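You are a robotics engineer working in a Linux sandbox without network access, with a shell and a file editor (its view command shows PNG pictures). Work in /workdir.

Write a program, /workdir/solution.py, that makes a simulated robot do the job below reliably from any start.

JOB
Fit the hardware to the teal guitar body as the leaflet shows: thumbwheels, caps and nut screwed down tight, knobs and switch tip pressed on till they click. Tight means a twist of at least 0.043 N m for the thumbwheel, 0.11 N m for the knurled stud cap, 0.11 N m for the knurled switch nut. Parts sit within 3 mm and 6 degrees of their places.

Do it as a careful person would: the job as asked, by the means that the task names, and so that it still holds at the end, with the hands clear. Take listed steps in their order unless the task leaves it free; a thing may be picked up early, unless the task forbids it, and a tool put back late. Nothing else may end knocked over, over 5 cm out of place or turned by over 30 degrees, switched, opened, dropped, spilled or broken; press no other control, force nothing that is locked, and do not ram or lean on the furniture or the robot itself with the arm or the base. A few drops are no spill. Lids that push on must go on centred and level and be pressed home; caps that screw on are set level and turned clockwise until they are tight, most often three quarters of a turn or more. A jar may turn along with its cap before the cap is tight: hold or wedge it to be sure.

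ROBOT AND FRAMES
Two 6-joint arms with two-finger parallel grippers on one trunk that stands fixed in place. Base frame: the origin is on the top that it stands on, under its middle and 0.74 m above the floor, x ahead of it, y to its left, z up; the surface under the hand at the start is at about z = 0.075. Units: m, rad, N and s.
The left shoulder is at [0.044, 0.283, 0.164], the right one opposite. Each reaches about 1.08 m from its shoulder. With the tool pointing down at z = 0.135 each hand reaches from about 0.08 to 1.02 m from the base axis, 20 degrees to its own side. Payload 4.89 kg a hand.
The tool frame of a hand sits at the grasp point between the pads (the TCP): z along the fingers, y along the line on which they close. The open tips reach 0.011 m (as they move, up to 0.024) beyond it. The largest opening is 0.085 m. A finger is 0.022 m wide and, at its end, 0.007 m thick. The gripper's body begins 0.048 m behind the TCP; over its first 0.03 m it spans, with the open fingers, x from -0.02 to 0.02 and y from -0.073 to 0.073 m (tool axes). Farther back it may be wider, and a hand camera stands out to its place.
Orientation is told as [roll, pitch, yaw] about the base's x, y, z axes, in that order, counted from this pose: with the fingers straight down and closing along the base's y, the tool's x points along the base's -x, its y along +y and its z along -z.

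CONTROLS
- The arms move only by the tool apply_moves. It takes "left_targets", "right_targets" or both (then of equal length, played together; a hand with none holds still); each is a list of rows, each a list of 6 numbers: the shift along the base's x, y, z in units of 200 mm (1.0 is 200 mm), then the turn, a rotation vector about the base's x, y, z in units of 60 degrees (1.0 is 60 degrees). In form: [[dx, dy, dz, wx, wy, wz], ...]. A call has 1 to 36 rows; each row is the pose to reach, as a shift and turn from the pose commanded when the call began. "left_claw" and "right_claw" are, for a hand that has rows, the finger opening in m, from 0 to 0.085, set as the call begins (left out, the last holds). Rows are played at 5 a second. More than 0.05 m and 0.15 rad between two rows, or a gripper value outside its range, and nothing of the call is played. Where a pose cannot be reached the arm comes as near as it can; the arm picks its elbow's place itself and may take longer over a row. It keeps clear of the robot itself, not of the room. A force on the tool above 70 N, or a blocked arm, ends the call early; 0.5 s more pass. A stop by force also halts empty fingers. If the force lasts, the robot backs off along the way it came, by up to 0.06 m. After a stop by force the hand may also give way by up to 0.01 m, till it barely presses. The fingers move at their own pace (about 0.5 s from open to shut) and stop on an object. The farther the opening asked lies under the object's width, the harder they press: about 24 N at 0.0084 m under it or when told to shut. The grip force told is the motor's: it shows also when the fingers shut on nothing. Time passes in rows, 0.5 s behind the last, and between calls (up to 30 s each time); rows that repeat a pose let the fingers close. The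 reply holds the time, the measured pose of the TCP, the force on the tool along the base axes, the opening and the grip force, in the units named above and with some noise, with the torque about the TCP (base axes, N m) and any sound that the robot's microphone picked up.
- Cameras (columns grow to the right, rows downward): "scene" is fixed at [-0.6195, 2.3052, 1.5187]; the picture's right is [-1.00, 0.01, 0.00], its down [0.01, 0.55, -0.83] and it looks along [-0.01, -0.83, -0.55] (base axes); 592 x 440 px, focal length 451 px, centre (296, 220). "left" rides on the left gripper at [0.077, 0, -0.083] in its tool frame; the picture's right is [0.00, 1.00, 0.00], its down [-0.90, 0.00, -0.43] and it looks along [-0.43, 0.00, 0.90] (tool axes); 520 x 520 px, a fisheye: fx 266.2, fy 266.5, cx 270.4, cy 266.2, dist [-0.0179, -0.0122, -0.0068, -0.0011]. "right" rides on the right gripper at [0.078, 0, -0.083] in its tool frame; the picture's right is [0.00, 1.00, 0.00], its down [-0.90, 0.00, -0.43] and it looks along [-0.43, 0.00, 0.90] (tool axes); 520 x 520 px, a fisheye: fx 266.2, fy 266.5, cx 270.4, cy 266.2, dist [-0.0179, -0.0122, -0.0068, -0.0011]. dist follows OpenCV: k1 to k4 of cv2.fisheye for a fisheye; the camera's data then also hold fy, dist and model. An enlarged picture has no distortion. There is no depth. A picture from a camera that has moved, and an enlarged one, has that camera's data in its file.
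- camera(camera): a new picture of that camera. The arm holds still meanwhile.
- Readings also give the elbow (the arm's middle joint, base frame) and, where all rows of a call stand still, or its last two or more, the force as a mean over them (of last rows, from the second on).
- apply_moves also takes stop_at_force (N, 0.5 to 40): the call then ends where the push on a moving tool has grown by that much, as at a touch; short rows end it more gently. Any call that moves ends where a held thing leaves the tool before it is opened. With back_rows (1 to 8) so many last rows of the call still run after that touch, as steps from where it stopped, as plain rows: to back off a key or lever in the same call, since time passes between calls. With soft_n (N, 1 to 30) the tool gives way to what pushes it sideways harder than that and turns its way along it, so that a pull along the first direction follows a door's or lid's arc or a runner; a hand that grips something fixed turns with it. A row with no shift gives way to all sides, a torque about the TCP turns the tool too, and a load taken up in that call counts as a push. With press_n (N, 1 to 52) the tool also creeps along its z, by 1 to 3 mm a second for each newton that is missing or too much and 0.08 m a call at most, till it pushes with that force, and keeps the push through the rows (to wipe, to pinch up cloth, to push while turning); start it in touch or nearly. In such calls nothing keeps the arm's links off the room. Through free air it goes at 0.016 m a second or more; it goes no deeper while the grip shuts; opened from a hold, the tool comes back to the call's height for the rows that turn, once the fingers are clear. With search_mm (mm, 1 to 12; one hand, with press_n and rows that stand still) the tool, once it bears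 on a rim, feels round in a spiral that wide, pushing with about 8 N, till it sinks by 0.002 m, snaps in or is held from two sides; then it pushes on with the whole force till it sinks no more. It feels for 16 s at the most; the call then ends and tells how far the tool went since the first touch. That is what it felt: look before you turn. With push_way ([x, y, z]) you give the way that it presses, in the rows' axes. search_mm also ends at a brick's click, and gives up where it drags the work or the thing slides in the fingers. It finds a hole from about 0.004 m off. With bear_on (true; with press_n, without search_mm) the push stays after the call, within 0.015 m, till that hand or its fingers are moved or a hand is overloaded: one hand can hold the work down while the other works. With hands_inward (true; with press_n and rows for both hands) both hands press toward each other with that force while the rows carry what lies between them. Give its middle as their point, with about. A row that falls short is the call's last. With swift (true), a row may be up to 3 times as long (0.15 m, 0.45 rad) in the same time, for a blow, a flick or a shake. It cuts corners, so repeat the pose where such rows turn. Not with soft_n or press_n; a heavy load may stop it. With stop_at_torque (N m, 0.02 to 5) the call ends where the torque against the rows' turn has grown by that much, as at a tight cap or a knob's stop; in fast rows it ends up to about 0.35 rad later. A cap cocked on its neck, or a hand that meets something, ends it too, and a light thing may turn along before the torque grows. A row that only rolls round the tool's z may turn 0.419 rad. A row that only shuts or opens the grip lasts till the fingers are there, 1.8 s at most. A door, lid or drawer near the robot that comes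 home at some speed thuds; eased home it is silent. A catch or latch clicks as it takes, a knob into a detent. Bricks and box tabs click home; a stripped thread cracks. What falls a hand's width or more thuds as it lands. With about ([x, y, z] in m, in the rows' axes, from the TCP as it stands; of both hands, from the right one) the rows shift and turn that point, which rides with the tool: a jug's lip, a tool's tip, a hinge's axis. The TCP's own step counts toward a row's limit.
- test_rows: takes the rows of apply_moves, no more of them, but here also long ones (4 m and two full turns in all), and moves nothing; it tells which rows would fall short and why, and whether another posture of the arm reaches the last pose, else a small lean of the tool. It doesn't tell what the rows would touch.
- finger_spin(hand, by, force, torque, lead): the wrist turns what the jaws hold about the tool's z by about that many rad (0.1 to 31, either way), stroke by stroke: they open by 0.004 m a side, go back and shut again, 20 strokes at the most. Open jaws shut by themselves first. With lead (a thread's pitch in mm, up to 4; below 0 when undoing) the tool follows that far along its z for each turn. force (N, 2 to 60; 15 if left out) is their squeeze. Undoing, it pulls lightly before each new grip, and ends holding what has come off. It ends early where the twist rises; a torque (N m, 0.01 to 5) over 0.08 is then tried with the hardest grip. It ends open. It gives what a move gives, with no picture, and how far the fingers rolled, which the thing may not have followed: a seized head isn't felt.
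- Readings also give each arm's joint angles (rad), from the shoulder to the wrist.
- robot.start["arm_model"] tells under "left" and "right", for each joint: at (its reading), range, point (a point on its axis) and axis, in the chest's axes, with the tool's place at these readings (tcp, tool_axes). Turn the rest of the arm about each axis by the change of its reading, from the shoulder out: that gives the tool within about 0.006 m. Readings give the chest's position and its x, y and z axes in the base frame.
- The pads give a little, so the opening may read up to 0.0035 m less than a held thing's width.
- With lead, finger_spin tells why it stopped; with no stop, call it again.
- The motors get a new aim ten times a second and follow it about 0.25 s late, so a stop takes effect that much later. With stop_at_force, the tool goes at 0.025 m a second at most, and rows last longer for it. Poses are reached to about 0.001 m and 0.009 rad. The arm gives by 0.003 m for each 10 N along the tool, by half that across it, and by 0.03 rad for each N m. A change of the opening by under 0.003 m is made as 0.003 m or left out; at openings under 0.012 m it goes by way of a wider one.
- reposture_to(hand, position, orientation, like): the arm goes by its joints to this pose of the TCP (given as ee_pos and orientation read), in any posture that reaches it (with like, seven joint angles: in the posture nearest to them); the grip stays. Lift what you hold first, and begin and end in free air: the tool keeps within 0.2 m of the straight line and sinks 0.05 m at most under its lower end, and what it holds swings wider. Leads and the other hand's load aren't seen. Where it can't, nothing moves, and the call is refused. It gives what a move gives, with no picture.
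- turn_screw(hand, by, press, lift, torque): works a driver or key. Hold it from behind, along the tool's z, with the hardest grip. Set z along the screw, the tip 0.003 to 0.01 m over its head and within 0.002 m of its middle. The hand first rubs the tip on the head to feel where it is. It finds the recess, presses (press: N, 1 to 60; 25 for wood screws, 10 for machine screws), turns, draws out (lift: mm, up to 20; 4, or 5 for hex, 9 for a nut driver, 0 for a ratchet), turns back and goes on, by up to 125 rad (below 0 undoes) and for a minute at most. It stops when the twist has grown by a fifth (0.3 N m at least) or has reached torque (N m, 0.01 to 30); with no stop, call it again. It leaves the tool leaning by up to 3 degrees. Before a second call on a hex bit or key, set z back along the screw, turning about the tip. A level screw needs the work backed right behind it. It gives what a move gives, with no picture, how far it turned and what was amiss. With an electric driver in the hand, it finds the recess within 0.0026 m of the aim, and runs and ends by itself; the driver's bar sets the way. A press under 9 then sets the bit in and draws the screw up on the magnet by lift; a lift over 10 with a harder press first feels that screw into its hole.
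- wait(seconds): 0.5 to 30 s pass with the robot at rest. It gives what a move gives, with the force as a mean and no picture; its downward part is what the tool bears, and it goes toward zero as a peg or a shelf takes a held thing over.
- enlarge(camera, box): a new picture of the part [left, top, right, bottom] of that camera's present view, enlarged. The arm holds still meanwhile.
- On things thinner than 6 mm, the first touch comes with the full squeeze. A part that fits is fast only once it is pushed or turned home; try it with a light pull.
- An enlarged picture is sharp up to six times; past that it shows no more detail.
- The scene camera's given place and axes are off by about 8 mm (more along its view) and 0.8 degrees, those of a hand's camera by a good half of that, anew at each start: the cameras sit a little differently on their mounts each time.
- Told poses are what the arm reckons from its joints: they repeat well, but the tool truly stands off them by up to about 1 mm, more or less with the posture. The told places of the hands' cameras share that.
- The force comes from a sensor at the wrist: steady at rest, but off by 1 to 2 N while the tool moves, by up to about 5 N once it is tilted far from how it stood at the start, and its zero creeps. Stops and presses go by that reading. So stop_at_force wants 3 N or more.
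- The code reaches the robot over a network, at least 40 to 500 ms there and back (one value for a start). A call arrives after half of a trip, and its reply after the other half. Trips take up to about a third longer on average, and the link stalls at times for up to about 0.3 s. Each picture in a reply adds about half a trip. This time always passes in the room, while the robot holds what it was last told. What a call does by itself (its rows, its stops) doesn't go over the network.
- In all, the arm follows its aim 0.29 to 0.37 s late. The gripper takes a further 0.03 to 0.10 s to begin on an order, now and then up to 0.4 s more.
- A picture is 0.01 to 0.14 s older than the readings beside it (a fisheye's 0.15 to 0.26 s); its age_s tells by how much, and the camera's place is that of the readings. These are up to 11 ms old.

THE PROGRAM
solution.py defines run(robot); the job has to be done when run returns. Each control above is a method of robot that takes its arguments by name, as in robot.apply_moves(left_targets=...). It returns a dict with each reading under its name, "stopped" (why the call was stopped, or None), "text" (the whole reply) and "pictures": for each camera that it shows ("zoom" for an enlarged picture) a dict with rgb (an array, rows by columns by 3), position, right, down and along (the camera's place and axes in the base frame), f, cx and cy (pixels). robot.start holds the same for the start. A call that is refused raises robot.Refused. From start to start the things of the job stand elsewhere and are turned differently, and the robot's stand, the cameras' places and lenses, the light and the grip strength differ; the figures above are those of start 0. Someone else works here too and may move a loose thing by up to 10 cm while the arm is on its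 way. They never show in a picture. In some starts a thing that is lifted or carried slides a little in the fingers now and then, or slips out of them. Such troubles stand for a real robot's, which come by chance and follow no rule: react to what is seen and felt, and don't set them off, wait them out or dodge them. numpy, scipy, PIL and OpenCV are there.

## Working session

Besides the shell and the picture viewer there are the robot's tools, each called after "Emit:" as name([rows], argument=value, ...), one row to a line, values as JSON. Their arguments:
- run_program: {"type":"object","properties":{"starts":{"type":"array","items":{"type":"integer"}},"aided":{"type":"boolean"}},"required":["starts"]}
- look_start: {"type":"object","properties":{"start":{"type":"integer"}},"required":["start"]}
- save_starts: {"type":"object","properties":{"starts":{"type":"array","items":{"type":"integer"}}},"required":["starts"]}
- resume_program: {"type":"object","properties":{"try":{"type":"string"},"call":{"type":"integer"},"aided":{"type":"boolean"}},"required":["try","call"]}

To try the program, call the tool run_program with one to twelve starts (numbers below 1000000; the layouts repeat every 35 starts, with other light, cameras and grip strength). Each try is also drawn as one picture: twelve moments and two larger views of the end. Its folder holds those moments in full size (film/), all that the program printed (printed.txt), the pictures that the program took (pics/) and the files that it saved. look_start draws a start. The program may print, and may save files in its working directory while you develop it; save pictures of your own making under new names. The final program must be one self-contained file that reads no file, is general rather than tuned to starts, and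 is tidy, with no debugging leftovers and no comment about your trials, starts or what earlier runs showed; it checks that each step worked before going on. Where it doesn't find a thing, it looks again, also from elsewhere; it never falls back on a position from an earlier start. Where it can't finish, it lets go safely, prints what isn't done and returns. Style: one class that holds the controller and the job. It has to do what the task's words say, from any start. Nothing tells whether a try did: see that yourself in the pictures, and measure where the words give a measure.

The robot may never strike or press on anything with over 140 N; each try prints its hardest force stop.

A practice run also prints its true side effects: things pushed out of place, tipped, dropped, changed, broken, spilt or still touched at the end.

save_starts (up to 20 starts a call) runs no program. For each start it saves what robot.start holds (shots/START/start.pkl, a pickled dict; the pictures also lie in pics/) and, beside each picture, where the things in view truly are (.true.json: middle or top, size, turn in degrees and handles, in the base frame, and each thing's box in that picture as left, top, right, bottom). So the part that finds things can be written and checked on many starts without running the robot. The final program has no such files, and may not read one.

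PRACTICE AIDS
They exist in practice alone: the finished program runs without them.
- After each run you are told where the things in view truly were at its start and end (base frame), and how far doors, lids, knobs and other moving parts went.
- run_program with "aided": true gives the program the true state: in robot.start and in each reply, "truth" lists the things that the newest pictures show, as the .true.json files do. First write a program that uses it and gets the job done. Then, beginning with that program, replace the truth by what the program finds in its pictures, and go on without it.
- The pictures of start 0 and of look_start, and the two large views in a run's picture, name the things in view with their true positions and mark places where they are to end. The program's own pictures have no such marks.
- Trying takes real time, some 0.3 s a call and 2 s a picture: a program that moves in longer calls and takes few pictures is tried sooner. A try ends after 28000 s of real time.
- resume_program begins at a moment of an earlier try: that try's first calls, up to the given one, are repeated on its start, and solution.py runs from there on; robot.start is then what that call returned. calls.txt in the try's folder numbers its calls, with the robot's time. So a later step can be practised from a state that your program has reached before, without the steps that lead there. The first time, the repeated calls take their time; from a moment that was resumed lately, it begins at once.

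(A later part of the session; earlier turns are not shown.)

View /workdir/runs/019_start5/film.png

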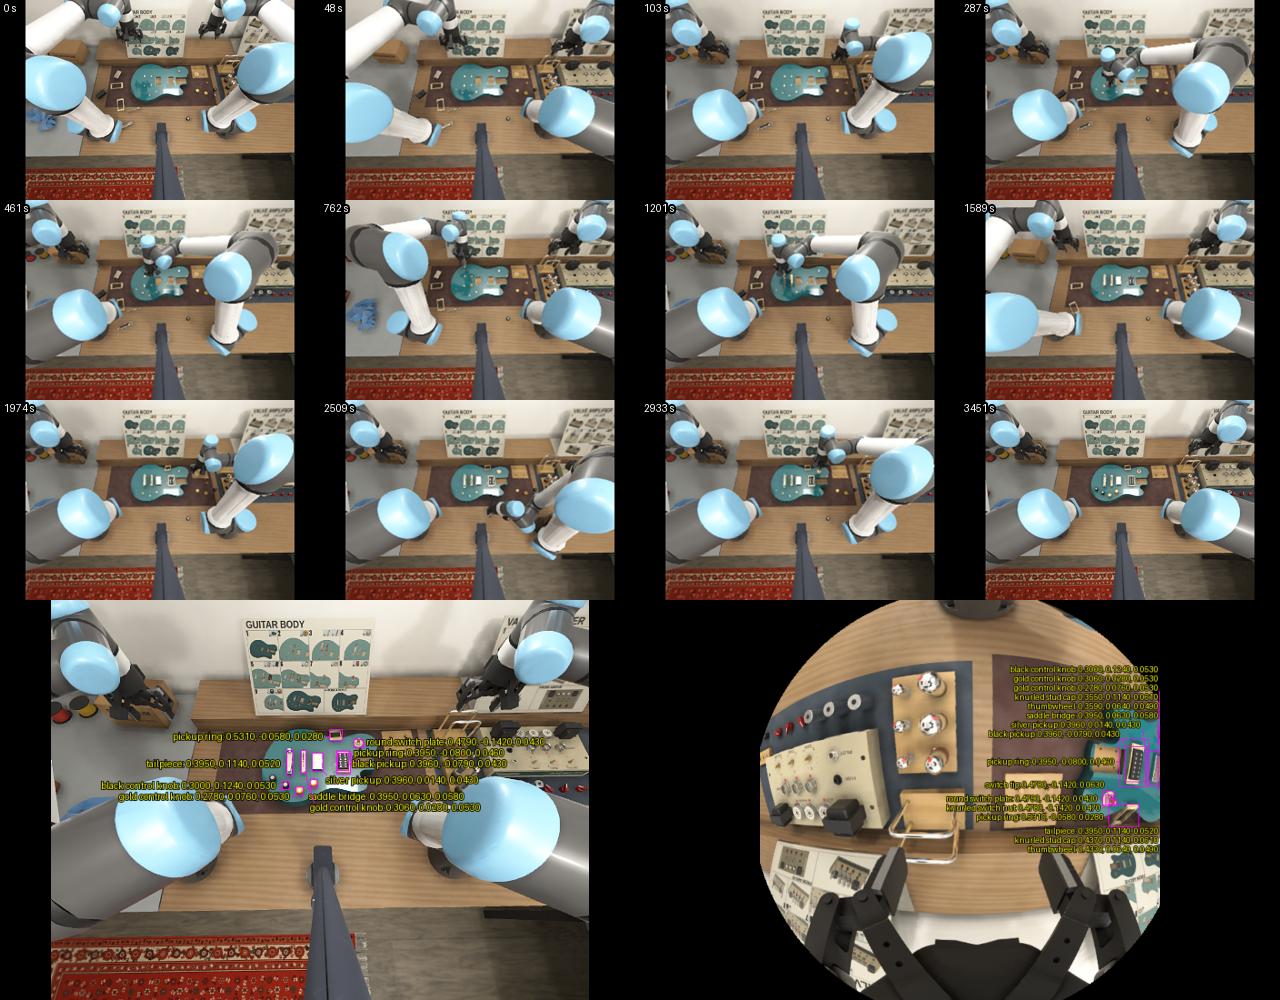

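```bash
cd /workdir && wc -l src/*.py && cat src/10_geometry.py src/20_parts.py
```

```text
  250 src/10_geometry.py
  189 src/20_parts.py
  259 src/30_vision.py
  289 src/50_control.py
  165 src/60_find.py
  312 src/70_job.py
 1464 total
"""Fits the hardware to the teal guitar body, in the order of the leaflet.

Everything is located by matching edge models to enlarged pictures of the hand cameras, whose
mounts are first calibrated on the finger pads. Each part is fetched, measured in the hand, set on
its place, made fast and checked before the next one is begun.
"""
import re
from collections import Counter
from functools import lru_cache
from types import SimpleNamespace

import cv2
import numpy as np
from scipy import fft
from scipy.spatial.transform import Rotation

MM = 0.001
HANDS = ("left", "right")
OTHER = {"left": "right", "right": "left"}
SIDE = {"left": 1.0, "right": -1.0}
DOWN = np.diag([-1.0, 1.0, -1.0])
UP = np.array([0.0, 0.0, 1.0])
RAISE = np.array([0.0, 0.0, 1.0, 0.0, 0.0])
FULL_OPEN = 0.085
PAD_WIDTH = 0.022
TUMBLE_TILT = 1.05


class Record(SimpleNamespace):
    """A set of named values that equals only itself."""
    __eq__, __ne__, __hash__ = object.__eq__, object.__ne__, object.__hash__


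# ---------------------------------------------------------------------------------- geometry
# A pose is a 4 x 4 matrix. A stance is the TCP's x, y and z, the tool's yaw, and its tilt about the
# closing line, which is positive with the camera on the upper side.

def frame(position=(0, 0, 0), axes=np.eye(3)):
    pose = np.eye(4)
    pose[:3, :3], pose[:3, 3] = axes, position
    return pose


def turn(x=0.0, y=0.0, z=0.0):
    return Rotation.from_rotvec([x, y, z]).as_matrix()


def flat(x, y, z, yaw=0.0):
    return frame((x, y, z), turn(z=yaw))


def tool_axes(yaw, tilt):
    return turn(z=yaw) @ turn(y=tilt) @ DOWN


def pose_of(stance):
    return frame(stance[:3], tool_axes(*stance[3:]))


def forward(yaw):
    """The level direction from the fingers to the camera's side."""
    return np.array([-np.cos(yaw), -np.sin(yaw), 0.0])


def backed_off(stance, by):
    """A stance drawn back along the tool's axis, and raised a little if that is steeply tilted."""
    return stance + np.r_[by * (0.3 * abs(stance[4]) * UP - tool_axes(*stance[3:])[:, 2]), 0, 0]


def between(start, end, step):
    """Stances from start on to end, step metres and a small turn apart at most."""
    way = end - start
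    count = max(1, int(np.ceil(max(np.linalg.norm(way[:3]) / step, np.hypot(*way[3:]) / 0.13))))
    return [start + way * (k + 1) / count for k in range(count)]


def inverse(pose):
    return frame(-pose[:3, :3].T @ pose[:3, 3], pose[:3, :3].T)


def carry(pose, points):
    return np.asarray(points, float) @ pose[:3, :3].T + pose[:3, 3]


def heading(pose):
    return np.arctan2(pose[1, 0], pose[0, 0])


def wrap(angle, period=2 * np.pi):
    return (angle + period / 2) % period - period / 2


def spot(pose):
    """Where a pose stands, as the complex number x + iy."""
    return complex(pose[0, 3], pose[1, 3])


def box(xs, ys, zs):
    return np.array([(x, y, z) for x in xs for y in ys for z in zs], float)


def prism(points):
    """The upright prism that encloses points: its corners as complex numbers, and its top."""
    return cv2.convexHull(points[:, :2].astype(np.float32))[:, 0] @ [1, 1j], points[:, 2].max()


def outside(corners, spots):
    """How far spots lie outside a polygon."""
    start = corners - np.asarray(spots)[..., None] + 1e-9
    end = np.roll(start, -1, axis=-1)
    side = end - start
    share = np.clip(-(start * side.conj()).real / abs(side) ** 2, 0, 1)
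    return np.where(abs(np.angle(end / start).sum(axis=-1)) > 1, 0, abs(start + share * side).min(axis=-1))


def clearance(prisms, balls, enough=0.03):
    """The room between the prisms and each set of balls (x, y, z, radius), counted up to enough."""
    spots, heights, radii = balls[..., 0] + 1j * balls[..., 1], balls[..., 2], balls[..., 3]
    room = np.full(spots.shape, enough)
    for corners, top in prisms:
        middle = corners.mean()
        near = (heights - radii < top + enough) & (abs(spots - middle) < abs(corners - middle).max() + radii + enough)
        distance = np.hypot(outside(corners, spots[near]), np.maximum(heights[near] - top, 0))
        room[near] = np.minimum(room[near], distance - radii[near])
    return room.min(axis=-1)


def tip_reach(gap):
    """How far the finger tips stand beyond the TCP at this opening."""
    return float(np.interp(gap, [0, 0.018, 0.03, 0.04, 0.05, 0.06, 0.072, 0.0852],
                           [0.0243, 0.0242, 0.0234, 0.0224, 0.0209, 0.0188, 0.0155, 0.0108]))


def gripper_blocks(gap):
    """Blocks that enclose the pads, fingers, knuckles, links and palm: their corners in the tool frame."""
    half, tip = gap / 2 / MM, tip_reach(gap) / MM
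    spans = [(11, half, half + 7, tip - 38, tip), (8, half + 6, half + 13, tip - 30, tip - 16),
             (10, half, half + 20, tip - 44, tip - 30), (15, half, half + 31, tip - 58, tip - 43),
             (20, 10, half / 2 + 46, tip - 78, tip - 58), (20, 0, 70, -95, tip - 78), (38, 0, 38, -95, -78)]
    return [box((-wide, wide), (side * inner, side * outer), (root, end)) * MM
            for wide, inner, outer, root, end in spans for side in (-1, 1)]


@lru_cache
def gripper_points(gap):
    """Points along the edges of the gripper's blocks and of its camera, in the tool frame."""
    points = []
    for block in gripper_blocks(gap) + [box((40, 108), (-25, 25), (-115, -72)) * MM]:
        low, high = block.min(axis=0), block.max(axis=0)
        grid = box(*(np.linspace(a, b, int((b - a) / 0.014) + 2) for a, b in zip(low, high)))
        points.append(grid[((grid == low) | (grid == high)).sum(axis=1) >= 2])
    return np.vstack(points)


# ------------------------------------------------------------------------------- edge models
# An edge model is an array with one row for each sample: its place and direction. Lengths are given
# in mm. A model that depends on the point of view is a function of the eye's place in its frame.

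def line(start, end, count):
    start, end = np.array(start, float) * MM, np.array(end, float) * MM
    share = (np.arange(count)[:, None] + 0.5) / count
    along = (end - start) / np.linalg.norm(end - start)
    return np.hstack([start + share * (end - start), np.tile(along, (count, 1))])


def arc(x, y, z, radius, count, first=0.0, last=2 * np.pi):
    angle = first + (np.arange(count) + 0.5) / count * (last - first)
    c, s, zero = np.cos(angle), np.sin(angle), np.zeros(count)
    places = np.column_stack([x + radius * c, y + radius * s, z + zero]) * MM
    return np.column_stack([places, -s, c, zero])


def polygon(corners, z, spacing, trim=0.0):
    edges = []
    for a, b in zip(np.array(corners, float), np.roll(corners, -1, axis=0)):
        length = np.linalg.norm(b - a)
        cut = (b - a) * trim / length
        edges.append(line((*(a + cut), z), (*(b - cut), z), max(2, round(length / spacing))))
    return np.vstack(edges)


def rectangle(x, y, z, width, length, spacing, trim=1.5):
    corners = [(x + a * width / 2, y + b * length / 2) for a, b in ((-1, -1), (1, -1), (1, 1), (-1, 1))]
    return polygon(corners, z, spacing, trim)


def flanks(radius, low, high, eye, count):
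    """The two outlines of an upright cylinder."""
    sides = np.arctan2(eye[1], eye[0]) + np.array([-0.5, 0.5]) * np.pi
    feet = [(radius * np.cos(side), radius * np.sin(side)) for side in sides]
    return np.vstack([line((*foot, low), (*foot, high), count) for foot in feet])


def near_rim(z, radius, eye, count, half=1.4):
    middle = np.arctan2(eye[1], eye[0])
    return arc(0, 0, z, radius, count, middle - half, middle + half)


def lathed(*profile):
    """The model of a convex turned shape, from the heights and radii of its rims."""
    rims = [(profile[0][0], 0), *profile, (profile[-1][0], 0)]

    def model(eye):
        away, above, middle = np.hypot(*eye[:2]) / MM, eye[2] / MM, np.arctan2(eye[1], eye[0])
        facing = [np.arccos(np.clip(((zb - za) * ra - (ra - rb) * (above - za)) / ((zb - za) * away + 1e-9), -1, 1))
                  for (za, ra), (zb, rb) in zip(rims, rims[1:])]
        edges = [near_rim(z, radius, eye, int(1.5 * half * radius) + 2, half)
                 for (z, radius), half in zip(profile, np.maximum(facing[:-1], facing[1:])) if half > 0.3]
        for (za, ra), (zb, rb), half in zip(profile, profile[1:], facing[1:]):
            for side in (middle - half, middle + half) if 0 < half < np.pi else ():
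                c, s = np.cos(side), np.sin(side)
                edges.append(line((ra * c, ra * s, za), (rb * c, rb * s, zb), int(np.hypot(zb - za, rb - ra)) + 1))
        return np.vstack(edges)
    return model


def circles(z, *radii):
    edges = np.vstack([arc(0, 0, z, radius, int(12 + 3 * radius)) for radius in radii])
    return lambda eye: edges


def placed(model, *poses):
    """The model made of copies of a model at these poses."""
    def copy(pose, eye):
        edges = model(carry(inverse(pose), eye))
        return np.hstack([carry(pose, edges[:, :3]), edges[:, 3:] @ pose[:3, :3].T])
    return lambda eye: np.vstack([copy(pose, eye) for pose in poses])


def joined(*models):
    return lambda eye: np.vstack([model(eye) for model in models])


def at(x, y, z=0):
    return frame(np.array([x, y, z]) * MM)


def finger_edges(side):
    """Edges of one fully opened finger's pad, in the tool frame."""
    face, rubber, back = (side * (42.7 + depth) for depth in (0.0, 1.59, 6.63))
    root, tip = -26.8, 10.76
    return np.vstack([
        line((11, rubber, root + 2), (11, rubber, tip - 8), 16),
        line((11, back, root + 2), (11, back, tip - 8), 16),
        line((-11, face, root + 2), (-11, face, tip - 8), 16),
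        line((-9, face, root), (9, face, root), 10),
        line((-4, face, tip), (4, face, tip), 10),
        line((-9.95, face, 8.89), (-9.13, face, 9.71), 4),
        line((11, rubber + side / 2, root), (11, back - side / 2, root), 6),
        line((10.09, face + side / 2, 8.71), (10.09, back - side / 2, 8.71), 8)])


# ------------------------------------------------------------------------------------- parts
# A shape is a part in one way of resting. Its frame lies on the ground under its middle, y along
# its length. A lying part has its top toward y.

def pickup_edges(eye):
    return np.vstack([arc(x, y, 25.3, 2.5, 10) for x in (-9, 9) for y in range(-25, 26, 10)])


def ring_edges(eye):
    return np.vstack([rectangle(0, 0, 8, 46, 90, 3.5, 4), rectangle(0, 0, 8, 37.6, 69.6, 3.5)]
                     + [arc(x, y, 8, 1.3, 6) for x in (-18, 18) for y in (-40, 40)])


def bridge_edges(eye):
    return np.vstack([rectangle(0, 0, 8.3, 12.5, 88, 2, 1)] + [arc(0, y, 8.3, 2.7, 18) for y in (-37, 37)])


def tailpiece_edges(eye):
    return np.vstack([line((x, y * 34, 10.2), (x, y * 50, 10.2), 10) for x in (-8.8, 8.8) for y in (-1, 1)]
                     + [line((-8, y, 10.2), (8, y, 10.2), 10) for y in (-51, 51)]
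                     + [arc(0, y, 10.2, 3.8, 20) for y in (-41, 41)])


def knob_edges(eye):
    return np.vstack([arc(0, 0, 16.2, 11.6, 54), arc(0, 0, 16.2, 7, 22)])


def cylinder(radius, height):
    rim = arc(0, 0, 0, radius, 12)[:, :3]
    return np.vstack([rim, rim + UP * height * MM])


def shape(name, edges, width, length, height, grip, least, rest="upright"):
    """grip: how high above the ground the finger tips end; least: the score that a match from afar needs."""
    is_round = width == length and rest != "lying"
    hull = cylinder(width / 2, height) if is_round else box((-1, 1), (-1, 1), (0, 2)) * (width, length, height) * MM / 2
    plan = rectangle(0, 0, height / 2, width + 0.5, length, 1.5) if rest == "lying" else edges(UP)
    return Record(name=name, rest=rest, edges=edges, plan=plan, width=width * MM, length=length * MM,
                  height=height * MM, grip=grip * MM, least=least, round=is_round, hull=hull)


def toppled(name, outline, bore, width, height, least):
    """The shapes of a turned part that lies on its side or stands on its head."""
    def bored(eye):
        return np.vstack([outline(eye), arc(0, 0, 0, bore, 20)]) if eye[2] < 0 else outline(eye)

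    lying = frame((0, -height / 2 * MM, width / 2 * MM), turn(x=-np.pi / 2))
    flipped = frame((0, 0, height * MM), turn(x=np.pi))
    return [shape(name, placed(outline, lying), width, height, width, 0.7, least, "lying"),
            shape(name, placed(bored, flipped), width, width, height, 0.7, least, "flipped")]


TIP_OUTLINE = lathed((0, 5), (12.9, 5), (15, 3))
SHAPES = {(each.name, each.rest): each for each in [
    shape("thumbwheel", circles(5.2, 8.7, 2.6), 18, 18, 5, -1, 0.7),
    shape("tailpiece", tailpiece_edges, 17.6, 102, 15, 3, 0.45),
    shape("saddle bridge", bridge_edges, 12.5, 88, 13, 1.5, 0.5),
    shape("stud cap", circles(12, 7), 16, 16, 12, 3, 0.55),
    shape("silver pickup", pickup_edges, 36, 68, 25, 16, 0.45),
    shape("black pickup", pickup_edges, 36, 68, 25, 16, 0.45),
    shape("pickup ring", ring_edges, 46, 90, 8, 2, 0.55),
    shape("switch plate", circles(2, 17, 6.6), 34, 34, 2, -3, 0.6),
    shape("switch nut", circles(6, 9.2, 6.3), 19, 19, 6, -1, 0.7),
    shape("switch tip", TIP_OUTLINE, 10, 10, 15, 4, 0.55),
    shape("gold knob", knob_edges, 25, 25, 16, 4, 0.58),
    shape("black knob", knob_edges, 25, 25, 16, 4, 0.58),
    *toppled("switch tip", TIP_OUTLINE, 2.1, 10, 15, 0.55)]}

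ON_PEGS = ("thumbwheel", "switch plate", "switch nut")
BOARD_TOP, PEG_SEAT, PEG_TOP = 0.005, 0.0174, 0.021
BOARD = box((-0.06, 0.06), (-0.06, 0.06), (BOARD_TOP,))
PEGS = box((-0.03, 0.03), (-0.03, 0.03), (0,))
SHELF_TOP, KIT_TOP = 0.075, 0.15


def level_slack(shape, across):
    """The slack of a fit that leaves a shape level and at its height."""
    return [across, across, 0.1, 1e-3, 1e-3, 1e-4 if shape.round else 0.05]


def grasp(thing, yaw, tilt, span, shift, tumbling):
    """The stance for taking a thing across span, shift metres from its middle.

    The pads' lowest corner ends at the shape's grip height. For a tumble the thing has to stand out
    as far as the other corner, which will be the lowest when the hand has turned.
    """
    shape, ground, lean = thing.shape, thing.pose[2, 3], np.copysign(1, tilt + 1e-6)
    grip = shape.grip if ground == PEG_SEAT else max(shape.grip, 0.5 * MM)
    rise, slope = min((shape.height + max(grip, 0)) / 2 - grip, 6 * MM), np.tan(abs(tilt)) + 1e-6
    ahead = (min(rise / slope, PAD_WIDTH / np.cos(tilt) - rise * slope) - rise * slope) / 2
    if tumbling:
        ahead = PAD_WIDTH * np.cos(tilt) - shape.length / 2 - 0.5 * MM
    corner = thing.pose[:3, 3] + UP * grip + forward(yaw) * (shift - lean * ahead)
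    return np.r_[corner - tool_axes(yaw, tilt) @ (-lean * PAD_WIDTH / 2, 0, tip_reach(span)), yaw, tilt]


# -------------------------------------------------------------------------------------- body
# The body's frame lies on its top face, in the middle of the bridge cavity, x toward the neck.

BODY_TOP = 0.042
BODY_OUTLINE = np.array([
    (-199, -15), (-185, 60), (-150, 110), (-110, 141), (-60, 154), (-10, 140), (30, 118), (72, 106), (120, 116),
    (165, 128), (205, 118), (229, 82), (222, 52), (212, 27), (128, 27), (128, -28), (205, -29), (165, -35),
    (152, -52), (165, -72), (175, -95), (160, -115), (130, -121), (90, -111), (50, -104), (10, -118), (-30, -143),
    (-80, -154), (-130, -140), (-170, -100), (-192, -55)])
POSTS = [(-50, -37), (-50, 37)]
STUDS = [(-100, -41), (-100, 41)]
CAVITIES = [(0, 0), (94, 0)]
SHAFTS = [(-14, -90), (-62, -118), (-110, -96), (-156, -68)]
SWITCH = (156.2, 82.1)


def post_edges(eye):
    return np.vstack([arc(0, 0, 4.2, 5.5, 24), flanks(1.9, 8, 18, eye, 8), arc(0, 0, 20.2, 1.15, 8)])


def wheel_on_post_edges(eye):
    return np.vstack([arc(0, 0, 9.4, 8.7, 32), flanks(1.9, 12, 19, eye, 6), arc(0, 0, 20.2, 1.15, 8)])


def stud_end_edges(eye):
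    return np.vstack([flanks(3, 14, 19, eye, 6), arc(0, 0, 20.4, 2, 14)])


def stud_edges(eye):
    return np.vstack([arc(0, 0, 2.3, 7.5, 28), stud_end_edges(eye)])


def tailpiece_end_edges(eye):
    return np.vstack([arc(0, 0, 12.5, 3.8, 20)] + [line((x, -7, 12.5), (x, 7, 12.5), 10) for x in (-8.8, 8.8)])


def shaft_edges(eye):
    corners = [(6.05 * np.cos(a), 6.05 * np.sin(a)) for a in np.arange(6) * np.pi / 3]
    return np.vstack([polygon(corners, 3.1, 1.5, 0.5), flanks(3, 7, 13, eye, 4), arc(0, 0, 14.2, 2.3, 14)])


def lever_edges(eye):
    return np.vstack([near_rim(8.5, 5, eye, 24, 2.3), flanks(1.95, 14, 20, eye, 6), arc(0, 0, 21.8, 1.26, 10)])


def switch_edges(eye):
    return np.vstack([near_rim(0, 6, eye, 14), flanks(6, 1, 7, eye, 4), lever_edges(eye)])


def cavity_edges(eye):
    return rectangle(0, 0, 0, 37.3, 69.3, 3)


def copies(model, places):
    return placed(model, *(at(*place) for place in places))


FIXTURES = [(post_edges, POSTS), (stud_edges, STUDS), (shaft_edges, SHAFTS), (cavity_edges, CAVITIES),
            (switch_edges, [SWITCH])]


def step(name, place, marks, top, rest, final=None, floor=0, straddle=0, pitch=0, twist=0):
    """One part to fit.

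    marks: the models by which its site is found, coarse to fine. Heights over the body's face, in mm:
    top, of what the part goes over; rest, of its foot when set on; final, of its foot when screwed or
    pressed home; floor, of what the finger tips must stay above. straddle: the opening with which
    the tips can touch its top. twist: the least that makes its thread tight, in N m.
    """
    return Record(name=name, shape=SHAPES[name, "upright"], site=at(*place), marks=marks, top=top * MM,
                  rest=rest * MM, final=(rest if final is None else final) * MM, floor=floor * MM,
                  straddle=straddle * MM, pitch=pitch * MM, twist=twist, on=False, doubted=False, done=False)


def leaflet():
    """The steps of the job, in their order."""
    return [
        *(step("thumbwheel", post, [post_edges], 20.2, 9, 4.2, straddle=13, pitch=0.8, twist=0.043) for post in POSTS),
        step("tailpiece", (-100, 0), [copies(stud_edges, [(0, -41), (0, 41)])], 20.4, 2.3),
        step("saddle bridge", (-50, 0), [copies(wheel_on_post_edges, [(0, -37), (0, 37)])], 20.2, 9.2),
        *(step("stud cap", stud, [joined(tailpiece_end_edges, stud_end_edges), stud_end_edges], 20.4, 17.5, 12.4,
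               floor=17.3, pitch=1.25, twist=0.11) for stud in STUDS),
        step("silver pickup", CAVITIES[0], [cavity_edges], 0, -12),
        step("black pickup", CAVITIES[1], [cavity_edges], 0, -12),
        *(step("pickup ring", cavity, [placed(pickup_edges, at(0, 0, -12))], 13.3, 0, straddle=42)
          for cavity in CAVITIES),
        step("switch plate", SWITCH, [switch_edges], 21.8, 0, straddle=22),
        step("switch nut", SWITCH, [lever_edges], 21.8, 8.5, 2, floor=2, straddle=15, pitch=1, twist=0.11),
        step("switch tip", SWITCH, [joined(circles(8, 9.2), lever_edges), lever_edges], 21.8, 18.3, 12.2, floor=8),
        *(step("gold knob", shaft, [shaft_edges], 14.2, 4.8, 3) for shaft in SHAFTS[:2]),
        *(step("black knob", shaft, [shaft_edges], 14.2, 4.8, 3) for shaft in SHAFTS[2:])]
```

```bash
cd /workdir && cat src/50_control.py
```

```text
# ------------------------------------------------------------------------------------- robot

STATIONS = {"left": (0.64, 0.39, 0.14), "right": (-0.36, -0.11)}
TILTS = (0.0, 0.15, 0.3, 0.45, 0.6, 0.75, 0.9, 1.05, 1.2, -0.15, -0.3, -0.45, -0.6)
TUMBLES_INTO = {"flipped": "lying", "lying": "upright"}
RELEASE = 0.007
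TRIES = 12


class Trouble(Exception):
    """A step did not go as it should."""


class GuitarFitter:
    """The robot's controller and the job."""

    def __init__(self, robot):
        self.robot = robot
        self.state = robot.start
        self.lens = {hand: robot.start["pictures"][hand] for hand in HANDS}
        self.base = {hand: complex(*robot.start["arm_model"][hand]["point"][0][:2]) for hand in HANDS}
        self.aim = {hand: self.tool(hand) for hand in HANDS}
        self.mount = {hand: self.told_mount(hand) for hand in HANDS}
        self.body = self.shelf = self.kit = self.board = self.load = self.working = None
        self.loose, self.mistaken = [], []
        self.steps = leaflet()
        self.setbacks, self.clicked = 0, False
        self.chance = np.random.default_rng(0)

    # ------------------------------------------------------------------------------ readings

    def tool(self, hand):
        axes = Rotation.from_euler("xyz", self.state[hand + "_orientation"]).as_matrix() @ DOWN
        return frame(self.state[hand + "_ee_pos"], axes)

    def height(self, hand):
        return self.state[hand + "_ee_pos"][2]

    def gap(self, hand):
        return self.state[hand + "_finger_gap"]

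    def stance(self, hand):
        """The commanded stance, its yaw counted on through half turns as the wrist counts it."""
        aim, joints = self.aim[hand], self.state[hand + "_joint angles"]
        yaw, rough = np.arctan2(-aim[0, 1], aim[1, 1]), SIDE[hand] * (joints[6] - joints[0])
        return np.r_[aim[:3, 3], rough + wrap(yaw - rough), np.arctan2(aim[:3, 2] @ forward(yaw), -aim[2, 2])]

    def told_mount(self, hand):
        lens = self.lens[hand]
        axes = Rotation.from_matrix(np.column_stack([lens["right"], lens["down"], lens["along"]]))
        return inverse(self.tool(hand)) @ frame(lens["position"], axes.as_matrix())

    # -------------------------------------------------------------------------------- motion

    def rows(self, hand, stances):
        """Stances as the rows of a call: shifts and turns from the commanded pose."""
        origin, rows, last = self.aim[hand], [], np.zeros(3)
        for stance in stances:
            short = Rotation.from_matrix(tool_axes(*stance[3:]) @ origin[:3, :3].T).as_rotvec()
            long = short * (1 - 2 * np.pi / (np.linalg.norm(short) + 1e-9))
            last = short if np.linalg.norm(short - last) < np.linalg.norm(long - last) else long
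            rows.append(np.r_[(stance[:3] - origin[:3, 3]) / 0.2, last / (np.pi / 3)].tolist())
        return rows

    def play(self, hand, stances, claw=None, **options):
        """One call of rows. Keeps track of the commanded pose, of clicks and of the load."""
        if claw is not None:
            options[hand + "_claw"] = float(np.clip(claw, 0, FULL_OPEN))
        self.state = self.robot.apply_moves(**{hand + "_targets": self.rows(hand, stances)}, **options)
        self.clicked |= any(line.startswith("heard") and ("snap" in line or "click" in line)
                            for line in self.state["text"].split("\n"))
        aim, tool = pose_of(stances[-1]), self.tool(hand)
        if "stop_at_force" in options and self.state["stopped"]:
            aim[2, 3] = tool[2, 3]
        astray = np.linalg.norm(tool[:3, 3] - aim[:3, 3]) > 4 * MM or np.abs(tool - aim)[:3, :3].max() > 0.05
        pressing = "stop_at_force" in options and not self.state["stopped"]
        self.aim[hand] = tool if astray and not pressing or "press_n" in options else aim
        if self.load and self.load.hand == hand and self.gap(hand) < self.load.gap - 3 * MM:
            self.lose_load()

    def follow(self, hand, waypoints, claw=None, step=0.04):
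        """Moves through free air along straight lines."""
        corners = [self.stance(hand), *waypoints]
        stances = [each for start, end in zip(corners, corners[1:]) if np.abs(end - start).max() > 1e-4
                   for each in between(start, end, step)] + corners[-1:] * 2
        for first in range(0, len(stances), 22):
            chunk = stances[first:first + 22]
            self.play(hand, chunk + chunk[-1:], claw if first == 0 else None)
            if self.state["stopped"] or np.linalg.norm(self.tool(hand)[:3, 3] - chunk[-1][:3]) > 6 * MM:
                raise Trouble(f"the {hand} arm did not get where it was sent")

    def grip(self, hand, claw):
        self.follow(hand, [], claw)

    def feel(self, hand, goal, force, step=MM):
        """Moves straight up or down to a stance, or until the push has grown by force."""
        start = self.stance(hand)
        stances = between(start, goal, max(step, abs(goal[2] - start[2]) / 32))
        self.play(hand, stances + stances[-1:] * 2, stop_at_force=force)

    def rise(self, hand, by):
        self.follow(hand, [self.stance(hand) + RAISE * by], step=0.012)

    def spin(self, hand, turns, pitch, twist, squeeze):
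        """Turns what is between the fingers along its thread. Tells whether the twist was reached, and the roll."""
        self.state = self.robot.finger_spin(hand=hand, by=float(2 * np.pi * turns), force=squeeze, torque=float(twist),
                                            lead=float(np.sign(turns) * pitch / MM))
        self.aim[hand] = self.tool(hand)
        rolled = re.search(r"fingers rolled: *(-?[\d.]+)", self.state["text"])
        return "rose to the torque asked for" in self.state["text"], float(rolled[1]) if rolled else 0.0

    # ------------------------------------------------------------------------------ planning

    def obstacles(self, but=None):
        """Everything known to stand on the bench, as prisms, but for one thing or step."""
        solids = [cylinder(65, 230) + (base.real, base.imag, 0) for base in self.base.values()]
        if self.body is None:
            return [prism(solid) for solid in solids]
        solids.append(box((self.shelf, 2), (-2, 2), (SHELF_TOP,)))
        solids += [box((self.shelf + 0.01 + depth, 2), (-2, 2), (SHELF_TOP + 1.4 * (depth + 0.025),))
                   for depth in np.arange(0, 0.2, 0.025)]
        if self.kit is not None:
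            solids.append(box((self.kit[0] + 0.015, 2), (-2, self.kit[1] - 0.018), (KIT_TOP,)))
        if self.board is not None:
            solids.append(carry(self.board, BOARD))
            solids += [cylinder(6, PEG_TOP / MM) + peg for peg in carry(self.board, PEGS)
                       if but not in self.loose or abs(spot(but.pose) - complex(*peg[:2])) > 0.01]
        solids += [carry(self.body @ at(*place), cylinder(4, 22)) for place in POSTS + STUDS + SHAFTS + [SWITCH]]
        solids += [carry(self.site(step, step.final), step.shape.hull) for step in self.steps
                   if step.on and step is not but]
        solids += [carry(thing.pose, thing.shape.hull) for thing in self.loose if thing is not but]
        return [prism(solid) for solid in solids] + [(self.outline(5 * MM), BODY_TOP)]

    def site(self, step, foot=0.0):
        return self.body @ step.site @ frame(UP * foot)

    def outline(self, margin=0.0):
        corners = BODY_OUTLINE @ [MM, 1j * MM]
        along = np.roll(corners, -1) - np.roll(corners, 1)
        return spot(self.body) + np.exp(1j * heading(self.body)) * (corners + 1j * margin * along / abs(along))

    def easy_yaw(self, hand, where):
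        """The heading of the arm's plane with its wrist over a spot: the yaw that leaves the wrist unturned."""
        way = where - self.base[hand]
        return np.angle(way) + SIDE[hand] * np.arcsin(0.133 / max(abs(way), 0.14))

    def balls(self, hand, stance, gap, loaded):
        """The hand and wrist in a stance, with the load if asked, as points with radii."""
        pose = pose_of(stance)
        points = gripper_points(round(gap, 3))
        if loaded and self.load and self.load.hand == hand:
            hull = carry(self.load.held, self.load.shape.hull)
            points = np.vstack([points, hull, *((hull + np.roll(hull, k, axis=0)) / 2 for k in (1, 2))])
        joints = carry(pose, [(0, 0, -0.12), (0, 0, -0.18), (0, 0, -0.242)])
        across = np.cross(forward(self.easy_yaw(hand, complex(*joints[-1, :2]))), UP)
        inward = np.cross(across, pose[:3, 2])
        knee = joints[-1] + 0.1 * inward / np.linalg.norm(inward)
        joints = np.vstack([joints, knee, knee + SIDE[hand] * 0.127 * across])
        return np.block([[carry(pose, points) + 2 * MM * UP, np.zeros((len(points), 1))],
                         [joints, np.array([[0.04], [0.042], [0.05], [0.05], [0.055]])]])

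    def room(self, hand, stances, gap, prisms, loaded=False):
        """For each stance, the room between the hand and the obstacles, and between the wrist and the bench."""
        balls = np.array([self.balls(hand, stance, gap, loaded) for stance in stances])
        return np.minimum(clearance(prisms, balls), (balls[:, -5:, 2] - balls[:, -5:, 3]).min(axis=1))

    def strain(self, hand, stance):
        """How awkward a stance is for the arm."""
        wrist = complex(*carry(pose_of(stance), (0, 0, -0.242))[:2])
        twist, reach = abs(stance[3] - self.easy_yaw(hand, wrist)), abs(wrist - self.base[hand])
        return 0.1 * twist + 10 * max(twist - 2.85, 0) + 25 * max(0.255 - reach, 0) + 8 * max(reach - 0.8, 0)

    def in_reach(self, hand, stances):
        corners = [self.stance(hand), *stances]
        rows = [start + (end - start) * (k + 1) / count for start, end in zip(corners, corners[1:])
                for count in [int(np.abs(end - start)[3:].max()) + 1] for k in range(count)]
        try:
            answer = self.robot.test_rows(**{hand + "_targets": self.rows(hand, rows)})
        except self.robot.Refused:
            return False
        return "every row is in reach" in answer["text"]

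    def ways(self, hand, goal, prisms):
        """Clear ways to a stance: up, across and down; by way of the open bench; and that again on a slant."""
        start = self.stance(hand)
        if np.abs(goal - start)[:2].max() < 6 * MM and np.abs(goal - start)[3:].max() < 0.1:
            yield [np.r_[goal[:2], max(goal[2], start[2]), goal[3:]], goal]
            return
        far = 0.45 if self.shelf is None else self.shelf - 0.17
        right = -1 if self.kit is None else self.kit[1] + 0.14
        detour = [np.r_[min(max(end[0], 0.33), far), max(end[1], right), end[2:]] for end in (start, goal)]
        for stops in ([start, goal], [start, *detour, goal], detour):
            for level in (0.115, 0.15, 0.2, 0.26):
                legs = [np.r_[stop[:2], max(stop[2], level), stop[3:]] for stop in stops]
                legs = [start, *legs, goal] if stops is detour else legs
                path = legs[:1] + [each for a, b in zip(legs, legs[1:]) for each in between(a, b, 0.015)]
                room = self.room(hand, path, self.gap(hand), prisms, loaded=True)
                if room.min() >= max(min(0.012, room[0], room[-1]), 4 * MM):
                    yield legs + [goal]
                    break

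    def go(self, hand, options, but=None):
        """Goes to the first stance of the best option whose stances are all clear and in reach.

        An option has stances, the gap of the fingers in them, and a cost. Returns it, or None.
        After setbacks the choice is varied, so that things are seen and taken in another way.
        """
        if self.working not in (hand, None):
            self.park(self.working)
        prisms, ranked, empty = self.obstacles(but), [], not (self.load and self.load.hand == hand)
        if empty and options and self.gap(hand) > options[0].gap + 0.01:
            self.grip(hand, options[0].gap)
        for option in options:
            strain = max(self.strain(hand, stance) for stance in option.stances)
            room = self.room(hand, option.stances, option.gap, prisms).min() if strain < 1.2 else 0
            if room > 2.5 * MM:
                whim = 0.08 * min(self.setbacks, 4) * self.chance.random()
                ranked.append((option.cost + strain - 35 * min(room, 0.01) + whim, option))
        for _, option in sorted(ranked, key=lambda entry: entry[0])[:80]:
            for way in self.ways(hand, option.stances[0], self.obstacles()):
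                if self.in_reach(hand, way + option.stances[1:]):
                    self.working = hand
                    self.follow(hand, way[:-1])
                    self.follow(hand, way[-1:], option.gap if empty else None)
                    return option
        return None

    def go_to(self, hand, stance):
        return self.go(hand, [Record(stances=[np.array(stance, float)], gap=FULL_OPEN, cost=0)])

    def parking(self, hand):
        middle = 0 if self.body is None else self.body[1, 3]
        out = max(0.42, SIDE[hand] * middle + 0.45)
        return np.array([0.42 - 0.4 * (out - 0.42), SIDE[hand] * out, 0.29, 0, 0])

    def park(self, hand):
        if not self.go_to(hand, self.parking(hand)):
            raise Trouble(f"there is no way to move the {hand} arm aside")
        self.working = None

    def yaws(self, hand, where, first=None, period=None):
        """The yaws within the wrist's range that differ from first by whole periods."""
        easy = self.easy_yaw(hand, where)
        first, period = easy if first is None else first, period or np.pi / 10
        return easy + wrap(first - easy + np.arange(0, 2 * np.pi - 1e-6, period))

    # ------------------------------------------------------------------------------ pictures

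    def enlarge(self, hand, window):
        picture = self.robot.enlarge(camera=hand, box=[int(round(edge)) for edge in window])["pictures"]["zoom"]
        image, tool = cv2.GaussianBlur(picture["rgb"].astype(np.float32), (0, 0), 0.8), self.tool(hand)
        view = Record(image=image, f=picture["f"], centre=np.array([picture["cx"], picture["cy"]]),
                      pose=tool @ self.mount[hand], tool=tool, clear=np.ones(image.shape[:2], bool))
        for block in gripper_blocks(self.gap(hand)):
            cover(view, carry(tool, block))
        return view

    def look(self, hand, points, margin):
        """An enlarged picture that shows these points and margin metres around them."""
        lens = self.lens[hand]
        local = carry(inverse(self.tool(hand) @ self.mount[hand]), np.atleast_2d(points))
        off_axis = np.linalg.norm(local[:, :2], axis=1, keepdims=True) + 1e-9
        angle = np.arctan2(off_axis, local[:, 2:])
        angle = angle * np.polyval([*lens["dist"][::-1], 1], angle ** 2)
        pixels = local[:, :2] / off_axis * angle * lens["f"] + [lens["cx"], lens["cy"]]
        border = margin * lens["f"] / np.linalg.norm(local, axis=1, keepdims=True)
        low, high = (pixels - border).min(axis=0), (pixels + border).max(axis=0)
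        half = np.clip((high - low).max() / 2, 42, 170)
        middle = np.clip((low + high) / 2, half + 30, 490 - half)
        return self.enlarge(hand, [*(middle - half), *(middle + half)])

    def calibrate(self, hand):
        """Finds the camera's true mount from the edges of the open fingers. Returns how well they fit."""
        fingers = [finger_edges(side) for side in (-1, 1)]
        both = joined(*(lambda eye, edges=edges: edges for edges in fingers))
        wide = self.enlarge(hand, (130, 270, 410, 430))
        wide.clear[:] = True
        poses = [shifted_onto_edges(wide, both, frame(wide.pose[:3, 2] * depth * MM) @ wide.tool, 0.01)
                 for depth in range(-18, 19, 2)]
        pose, _ = best_fit([wide], both, poses, (3, 3, 3, 0.015, 0.015, 0.015), (1.8, 1.3, 0.9, 0.7, 0.45))
        self.mount[hand] = inverse(pose) @ wide.pose
        close = [self.look(hand, carry(wide.tool, edges[:, :3]), 4 * MM) for edges in fingers]
        for view in close:
            view.clear[:] = True
        pose, quality = refine(close, both, wide.tool, (2, 2, 2, 0.015, 0.015, 0.015), (0.6, 0.4, 0.3, 0.25, 0.25))
        self.mount[hand] = inverse(pose) @ close[0].pose
        return quality
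```

```bash
cd /workdir && cat src/60_find.py
```

```text
    # ------------------------------------------------------------------------ finding things

    def get_ready(self):
        """Draws both hands back from the shelf, and calibrates their cameras."""
        for hand in reversed(HANDS):
            back = self.stance(hand)
            back[0] = min(back[0], 0.42)
            self.follow(hand, [back, self.parking(hand)], FULL_OPEN)
        for hand in HANDS:
            told, tried = self.mount[hand], []
            for y in STATIONS[hand] * 2:
                self.go_to(hand, [0.46 - 0.04 * len(tried), y, 0.29, 0, 0])
                self.mount[hand] = told
                tried.append((self.calibrate(hand), self.mount[hand]))
                if tried[-1][0] > 0.88:
                    break
            self.mount[hand] = max(tried, key=lambda entry: entry[0])[1]

    def scan(self, hand, y):
        """Two views that show a strip of the bench from the shelf to the robot."""
        extra, views = 0 if self.shelf is None else max(self.shelf - 0.63, 0), []
        stops = [(0.46 + extra, 0.0, 0.34 + extra, 0.68 + extra), (0.43, 0.445, 0.07, 0.42)]
        for x, tilt, near, far in sorted(stops, key=lambda stop: abs(stop[1] - self.stance(hand)[4])):
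            if self.go_to(hand, [x, y, 0.29, 0, tilt]):
                views.append(self.look(hand, [(near, y, 0), (far, y, 0)], 5 * MM))
        return views

    def survey(self, shift=0.0):
        """Looks over the whole bench."""
        views = [view for hand in HANDS for y in STATIONS[hand] for view in self.scan(hand, y + shift)]
        first = self.body is None
        if not self.find_body(views) and first:
            return
        if first:
            self.shelf = shelf_front(views, self.outline().real.max() - 0.01)
            self.kit = kit_corner(views, self.shelf, self.outline().imag.min() - 0.02)
        self.take_stock(views, thorough=not first)

    def find_body(self, views):
        outline = np.vstack([polygon(BODY_OUTLINE, -2, 5), copies(cavity_edges, CAVITIES)(UP)])
        found = [match for view in views
                 for match in matches(view, outline, BODY_TOP, np.radians(np.arange(0, 360, 3)), 3 * MM, 1)]
        poses = [pose for _, pose in sorted(found, key=lambda match: -match[0])[:2]]
        if not poses:
            return False
        pose, quality = best_fit(views, self.body_edges(), poses + [self.body] * (self.body is not None),
                                 (4, 4, 0.3, 0.002, 0.002, 0.03), (5, 4, 2.5, 1.8, 1.2))
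        if quality > 0.55:
            self.body = flat(*pose[:2, 3], BODY_TOP, heading(pose))
        return quality > 0.55

    def body_edges(self):
        """The model of the body as it looks now: its bare fixtures, and the parts that are on it."""
        fitted = [step for step in self.steps if step.on]
        bare = [placed(model, at(*place)) for model, places in FIXTURES for place in places
                if all(abs(spot(step.site) - complex(*place) * MM) > 0.01 for step in fitted)]
        return joined(*bare, *(placed(step.shape.edges, step.site @ frame(UP * step.final)) for step in fitted))

    def ground_under(self, where):
        if outside(self.outline(), where) == 0:
            return BODY_TOP
        on_board = self.board is not None and outside(prism(carry(self.board, BOARD))[0], where) == 0
        return BOARD_TOP if on_board else 0.0

    def may_lie_there(self, thing):
        """Whether a match stands on the ground of its place, within the bench, and is no peg or part of the body."""
        where, level = spot(thing.pose), thing.pose[2, 3]
        to_peg = 1 if self.board is None else abs(carry(self.board, PEGS)[:, :2] @ [1, 1j] - where).min()
        if level == PEG_SEAT:
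            return to_peg < 6 * MM
        in_kit = self.kit is not None and where.real > self.kit[0] + 0.02 and where.imag < self.kit[1] - 0.02
        on_site = any(abs(spot(self.site(step)) - where) < 0.012 for step in self.steps
                      if step.on or step.shape.round and thing.shape.length < 0.02)
        on_bench = where.real < self.shelf and abs(where.imag - self.body[1, 3]) < 0.62 and all(
            abs(where - base) > 0.08 for base in self.base.values())
        return level == self.ground_under(where) and on_bench and not in_kit and not on_site and to_peg > 0.013

    def take_stock(self, views, thorough):
        """Notes the peg board and the loose parts that these views show.

        A thorough search also covers parts that have fallen over, or lie on the board or the body.
        """
        boards = [match for view in views for match in
                  matches(view, rectangle(0, 0, 5, 120, 120, 4), 0, np.radians(np.arange(0, 90, 3)), 1.5 * MM, 1)]
        score, board = max(boards, key=lambda match: match[0], default=(0, None))
        self.board = board if score > 0.72 else self.board
        wanted = Counter(step.name for step in self.steps if not step.on)
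        wanted.subtract([self.load.shape.name] if self.load else [])
        things = [thing for thing in self.loose if not any(
            in_picture(view, project(view, carry(thing.pose, thing.shape.hull))).all() for view in views)]
        for shape in (shape for shape in SHAPES.values() if wanted[shape.name] > 0):
            usual_rest = "lying" if shape.name == "switch tip" else "upright"
            usual = [PEG_SEAT if shape.name in ON_PEGS else 0.0] * (shape.rest == usual_rest)
            for level in {*usual, 0.0, BOARD_TOP, BODY_TOP} if thorough else usual:
                for thing in (thing for view in views for thing in candidates(view, shape, level)):
                    thing.score -= 0.05 * (level not in usual) + 0.12 * sum(
                        name == shape.name and abs(where - spot(thing.pose)) < 0.01 for name, where in self.mistaken)
                    things += [thing] * bool(self.may_lie_there(thing))
        self.loose = distinct(things, wanted)

    def look_around(self, hand, where):
        """Looks over the strip of the bench where something has moved or fallen."""
        views = self.scan(hand, where.imag)
        if abs(where.imag - self.body[1, 3]) < 0.1:
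            self.find_body(views)
        self.take_stock(views, thorough=True)

    def find(self, name):
        """A loose part of this name, looked for again from other places if none is known."""
        for shift in (0.0, 0.12, -0.1, None):
            things = [thing for thing in self.loose if thing.shape.name == name]
            if things:
                return max(things, key=lambda thing: (thing.pose[2, 3] >= BODY_TOP, thing.score))
            if shift is not None:
                self.survey(shift + self.chance.uniform(-0.02, 0.02))
        raise LookupError(f"no {name} is to be seen")

    def sight(self, hand, thing):
        """Measures a loose thing from close by, and how it rests. Tells whether it is still there."""
        view = self.look(hand, carry(thing.pose, thing.shape.hull), 0.012)
        fits = [(*close_fit(view, shape, thing.pose), shape) for shape in SHAPES.values() if shape.name == thing.shape.name]
        pose, quality, shape = max(fits, key=lambda fit: fit[1])
        if quality > 0.55:
            thing.shape, thing.pose = shape, flat(*pose[:2, 3], thing.pose[2, 3], heading(pose))
        return quality > 0.55

    def locate(self, hand, step):
        """Measures a step's site from close by, past the load, and sets the body's pose by it."""
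        expected = self.site(step)
        points = carry(expected, step.marks[0](UP + forward(0))[:, :3])
        view = self.look(hand, points, 0.012)
        cover(view, carry(view.tool @ self.load.held, self.load.shape.hull))
        poses = [expected, slid_onto_edges(view, step.marks[0], expected, 8 * MM)]
        pose, quality = best_fit([view], step.marks[0], poses, level_slack(step.shape, 1.5))
        for marks in step.marks[1:]:
            pose, _ = refine([view], marks, pose, level_slack(step.shape, 0.5), (0.8, 0.6, 0.45, 0.45))
        if quality < 0.5 or abs(spot(pose) - spot(expected)) > 9 * MM:
            self.look_around(hand, spot(self.body))
            raise Trouble(f"the site of the {step.name} is not where it was")
        self.body = flat(*pose[:2, 3], BODY_TOP, heading(pose)) @ inverse(step.site)

    def recentre(self, hand, step, foot):
        """Follows the body to where the turning of a part has dragged it."""
        expected = self.site(step, foot)
        pose, quality = close_fit(self.look(hand, carry(expected, step.shape.hull), 0.01), step.shape, expected)
        if quality > 0.6:
            self.body = flat(*(pose - expected)[:2, 3], 0) @ self.body

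    def measure_load(self, lean):
        """The load's pose in the hand, free to lean about the closing line by so much, and how well it fits."""
        load = self.load
        expected = self.tool(load.hand) @ load.held
        view = self.look(load.hand, carry(expected, load.shape.hull), 5 * MM)
        slack = level_slack(load.shape, 1.5)
        slack[3 + np.abs(load.held[1, :2]).argmax()] = lean
        poses = [expected, slid_onto_edges(view, load.shape.edges, expected, 4 * MM)]
        pose, quality = best_fit([view], load.shape.edges, poses, slack)
        return inverse(view.tool) @ pose, quality

    def slide(self):
        """How far the load has moved in the fingers since it was taken."""
        held, quality = self.measure_load(1e-3 if self.load.shape.round else 0.05)
        moved = np.linalg.norm(carry(held, self.load.shape.hull) - carry(self.load.held, self.load.shape.hull), axis=1)
        return moved.max() if quality > 0.55 * self.load.quality else np.inf
```

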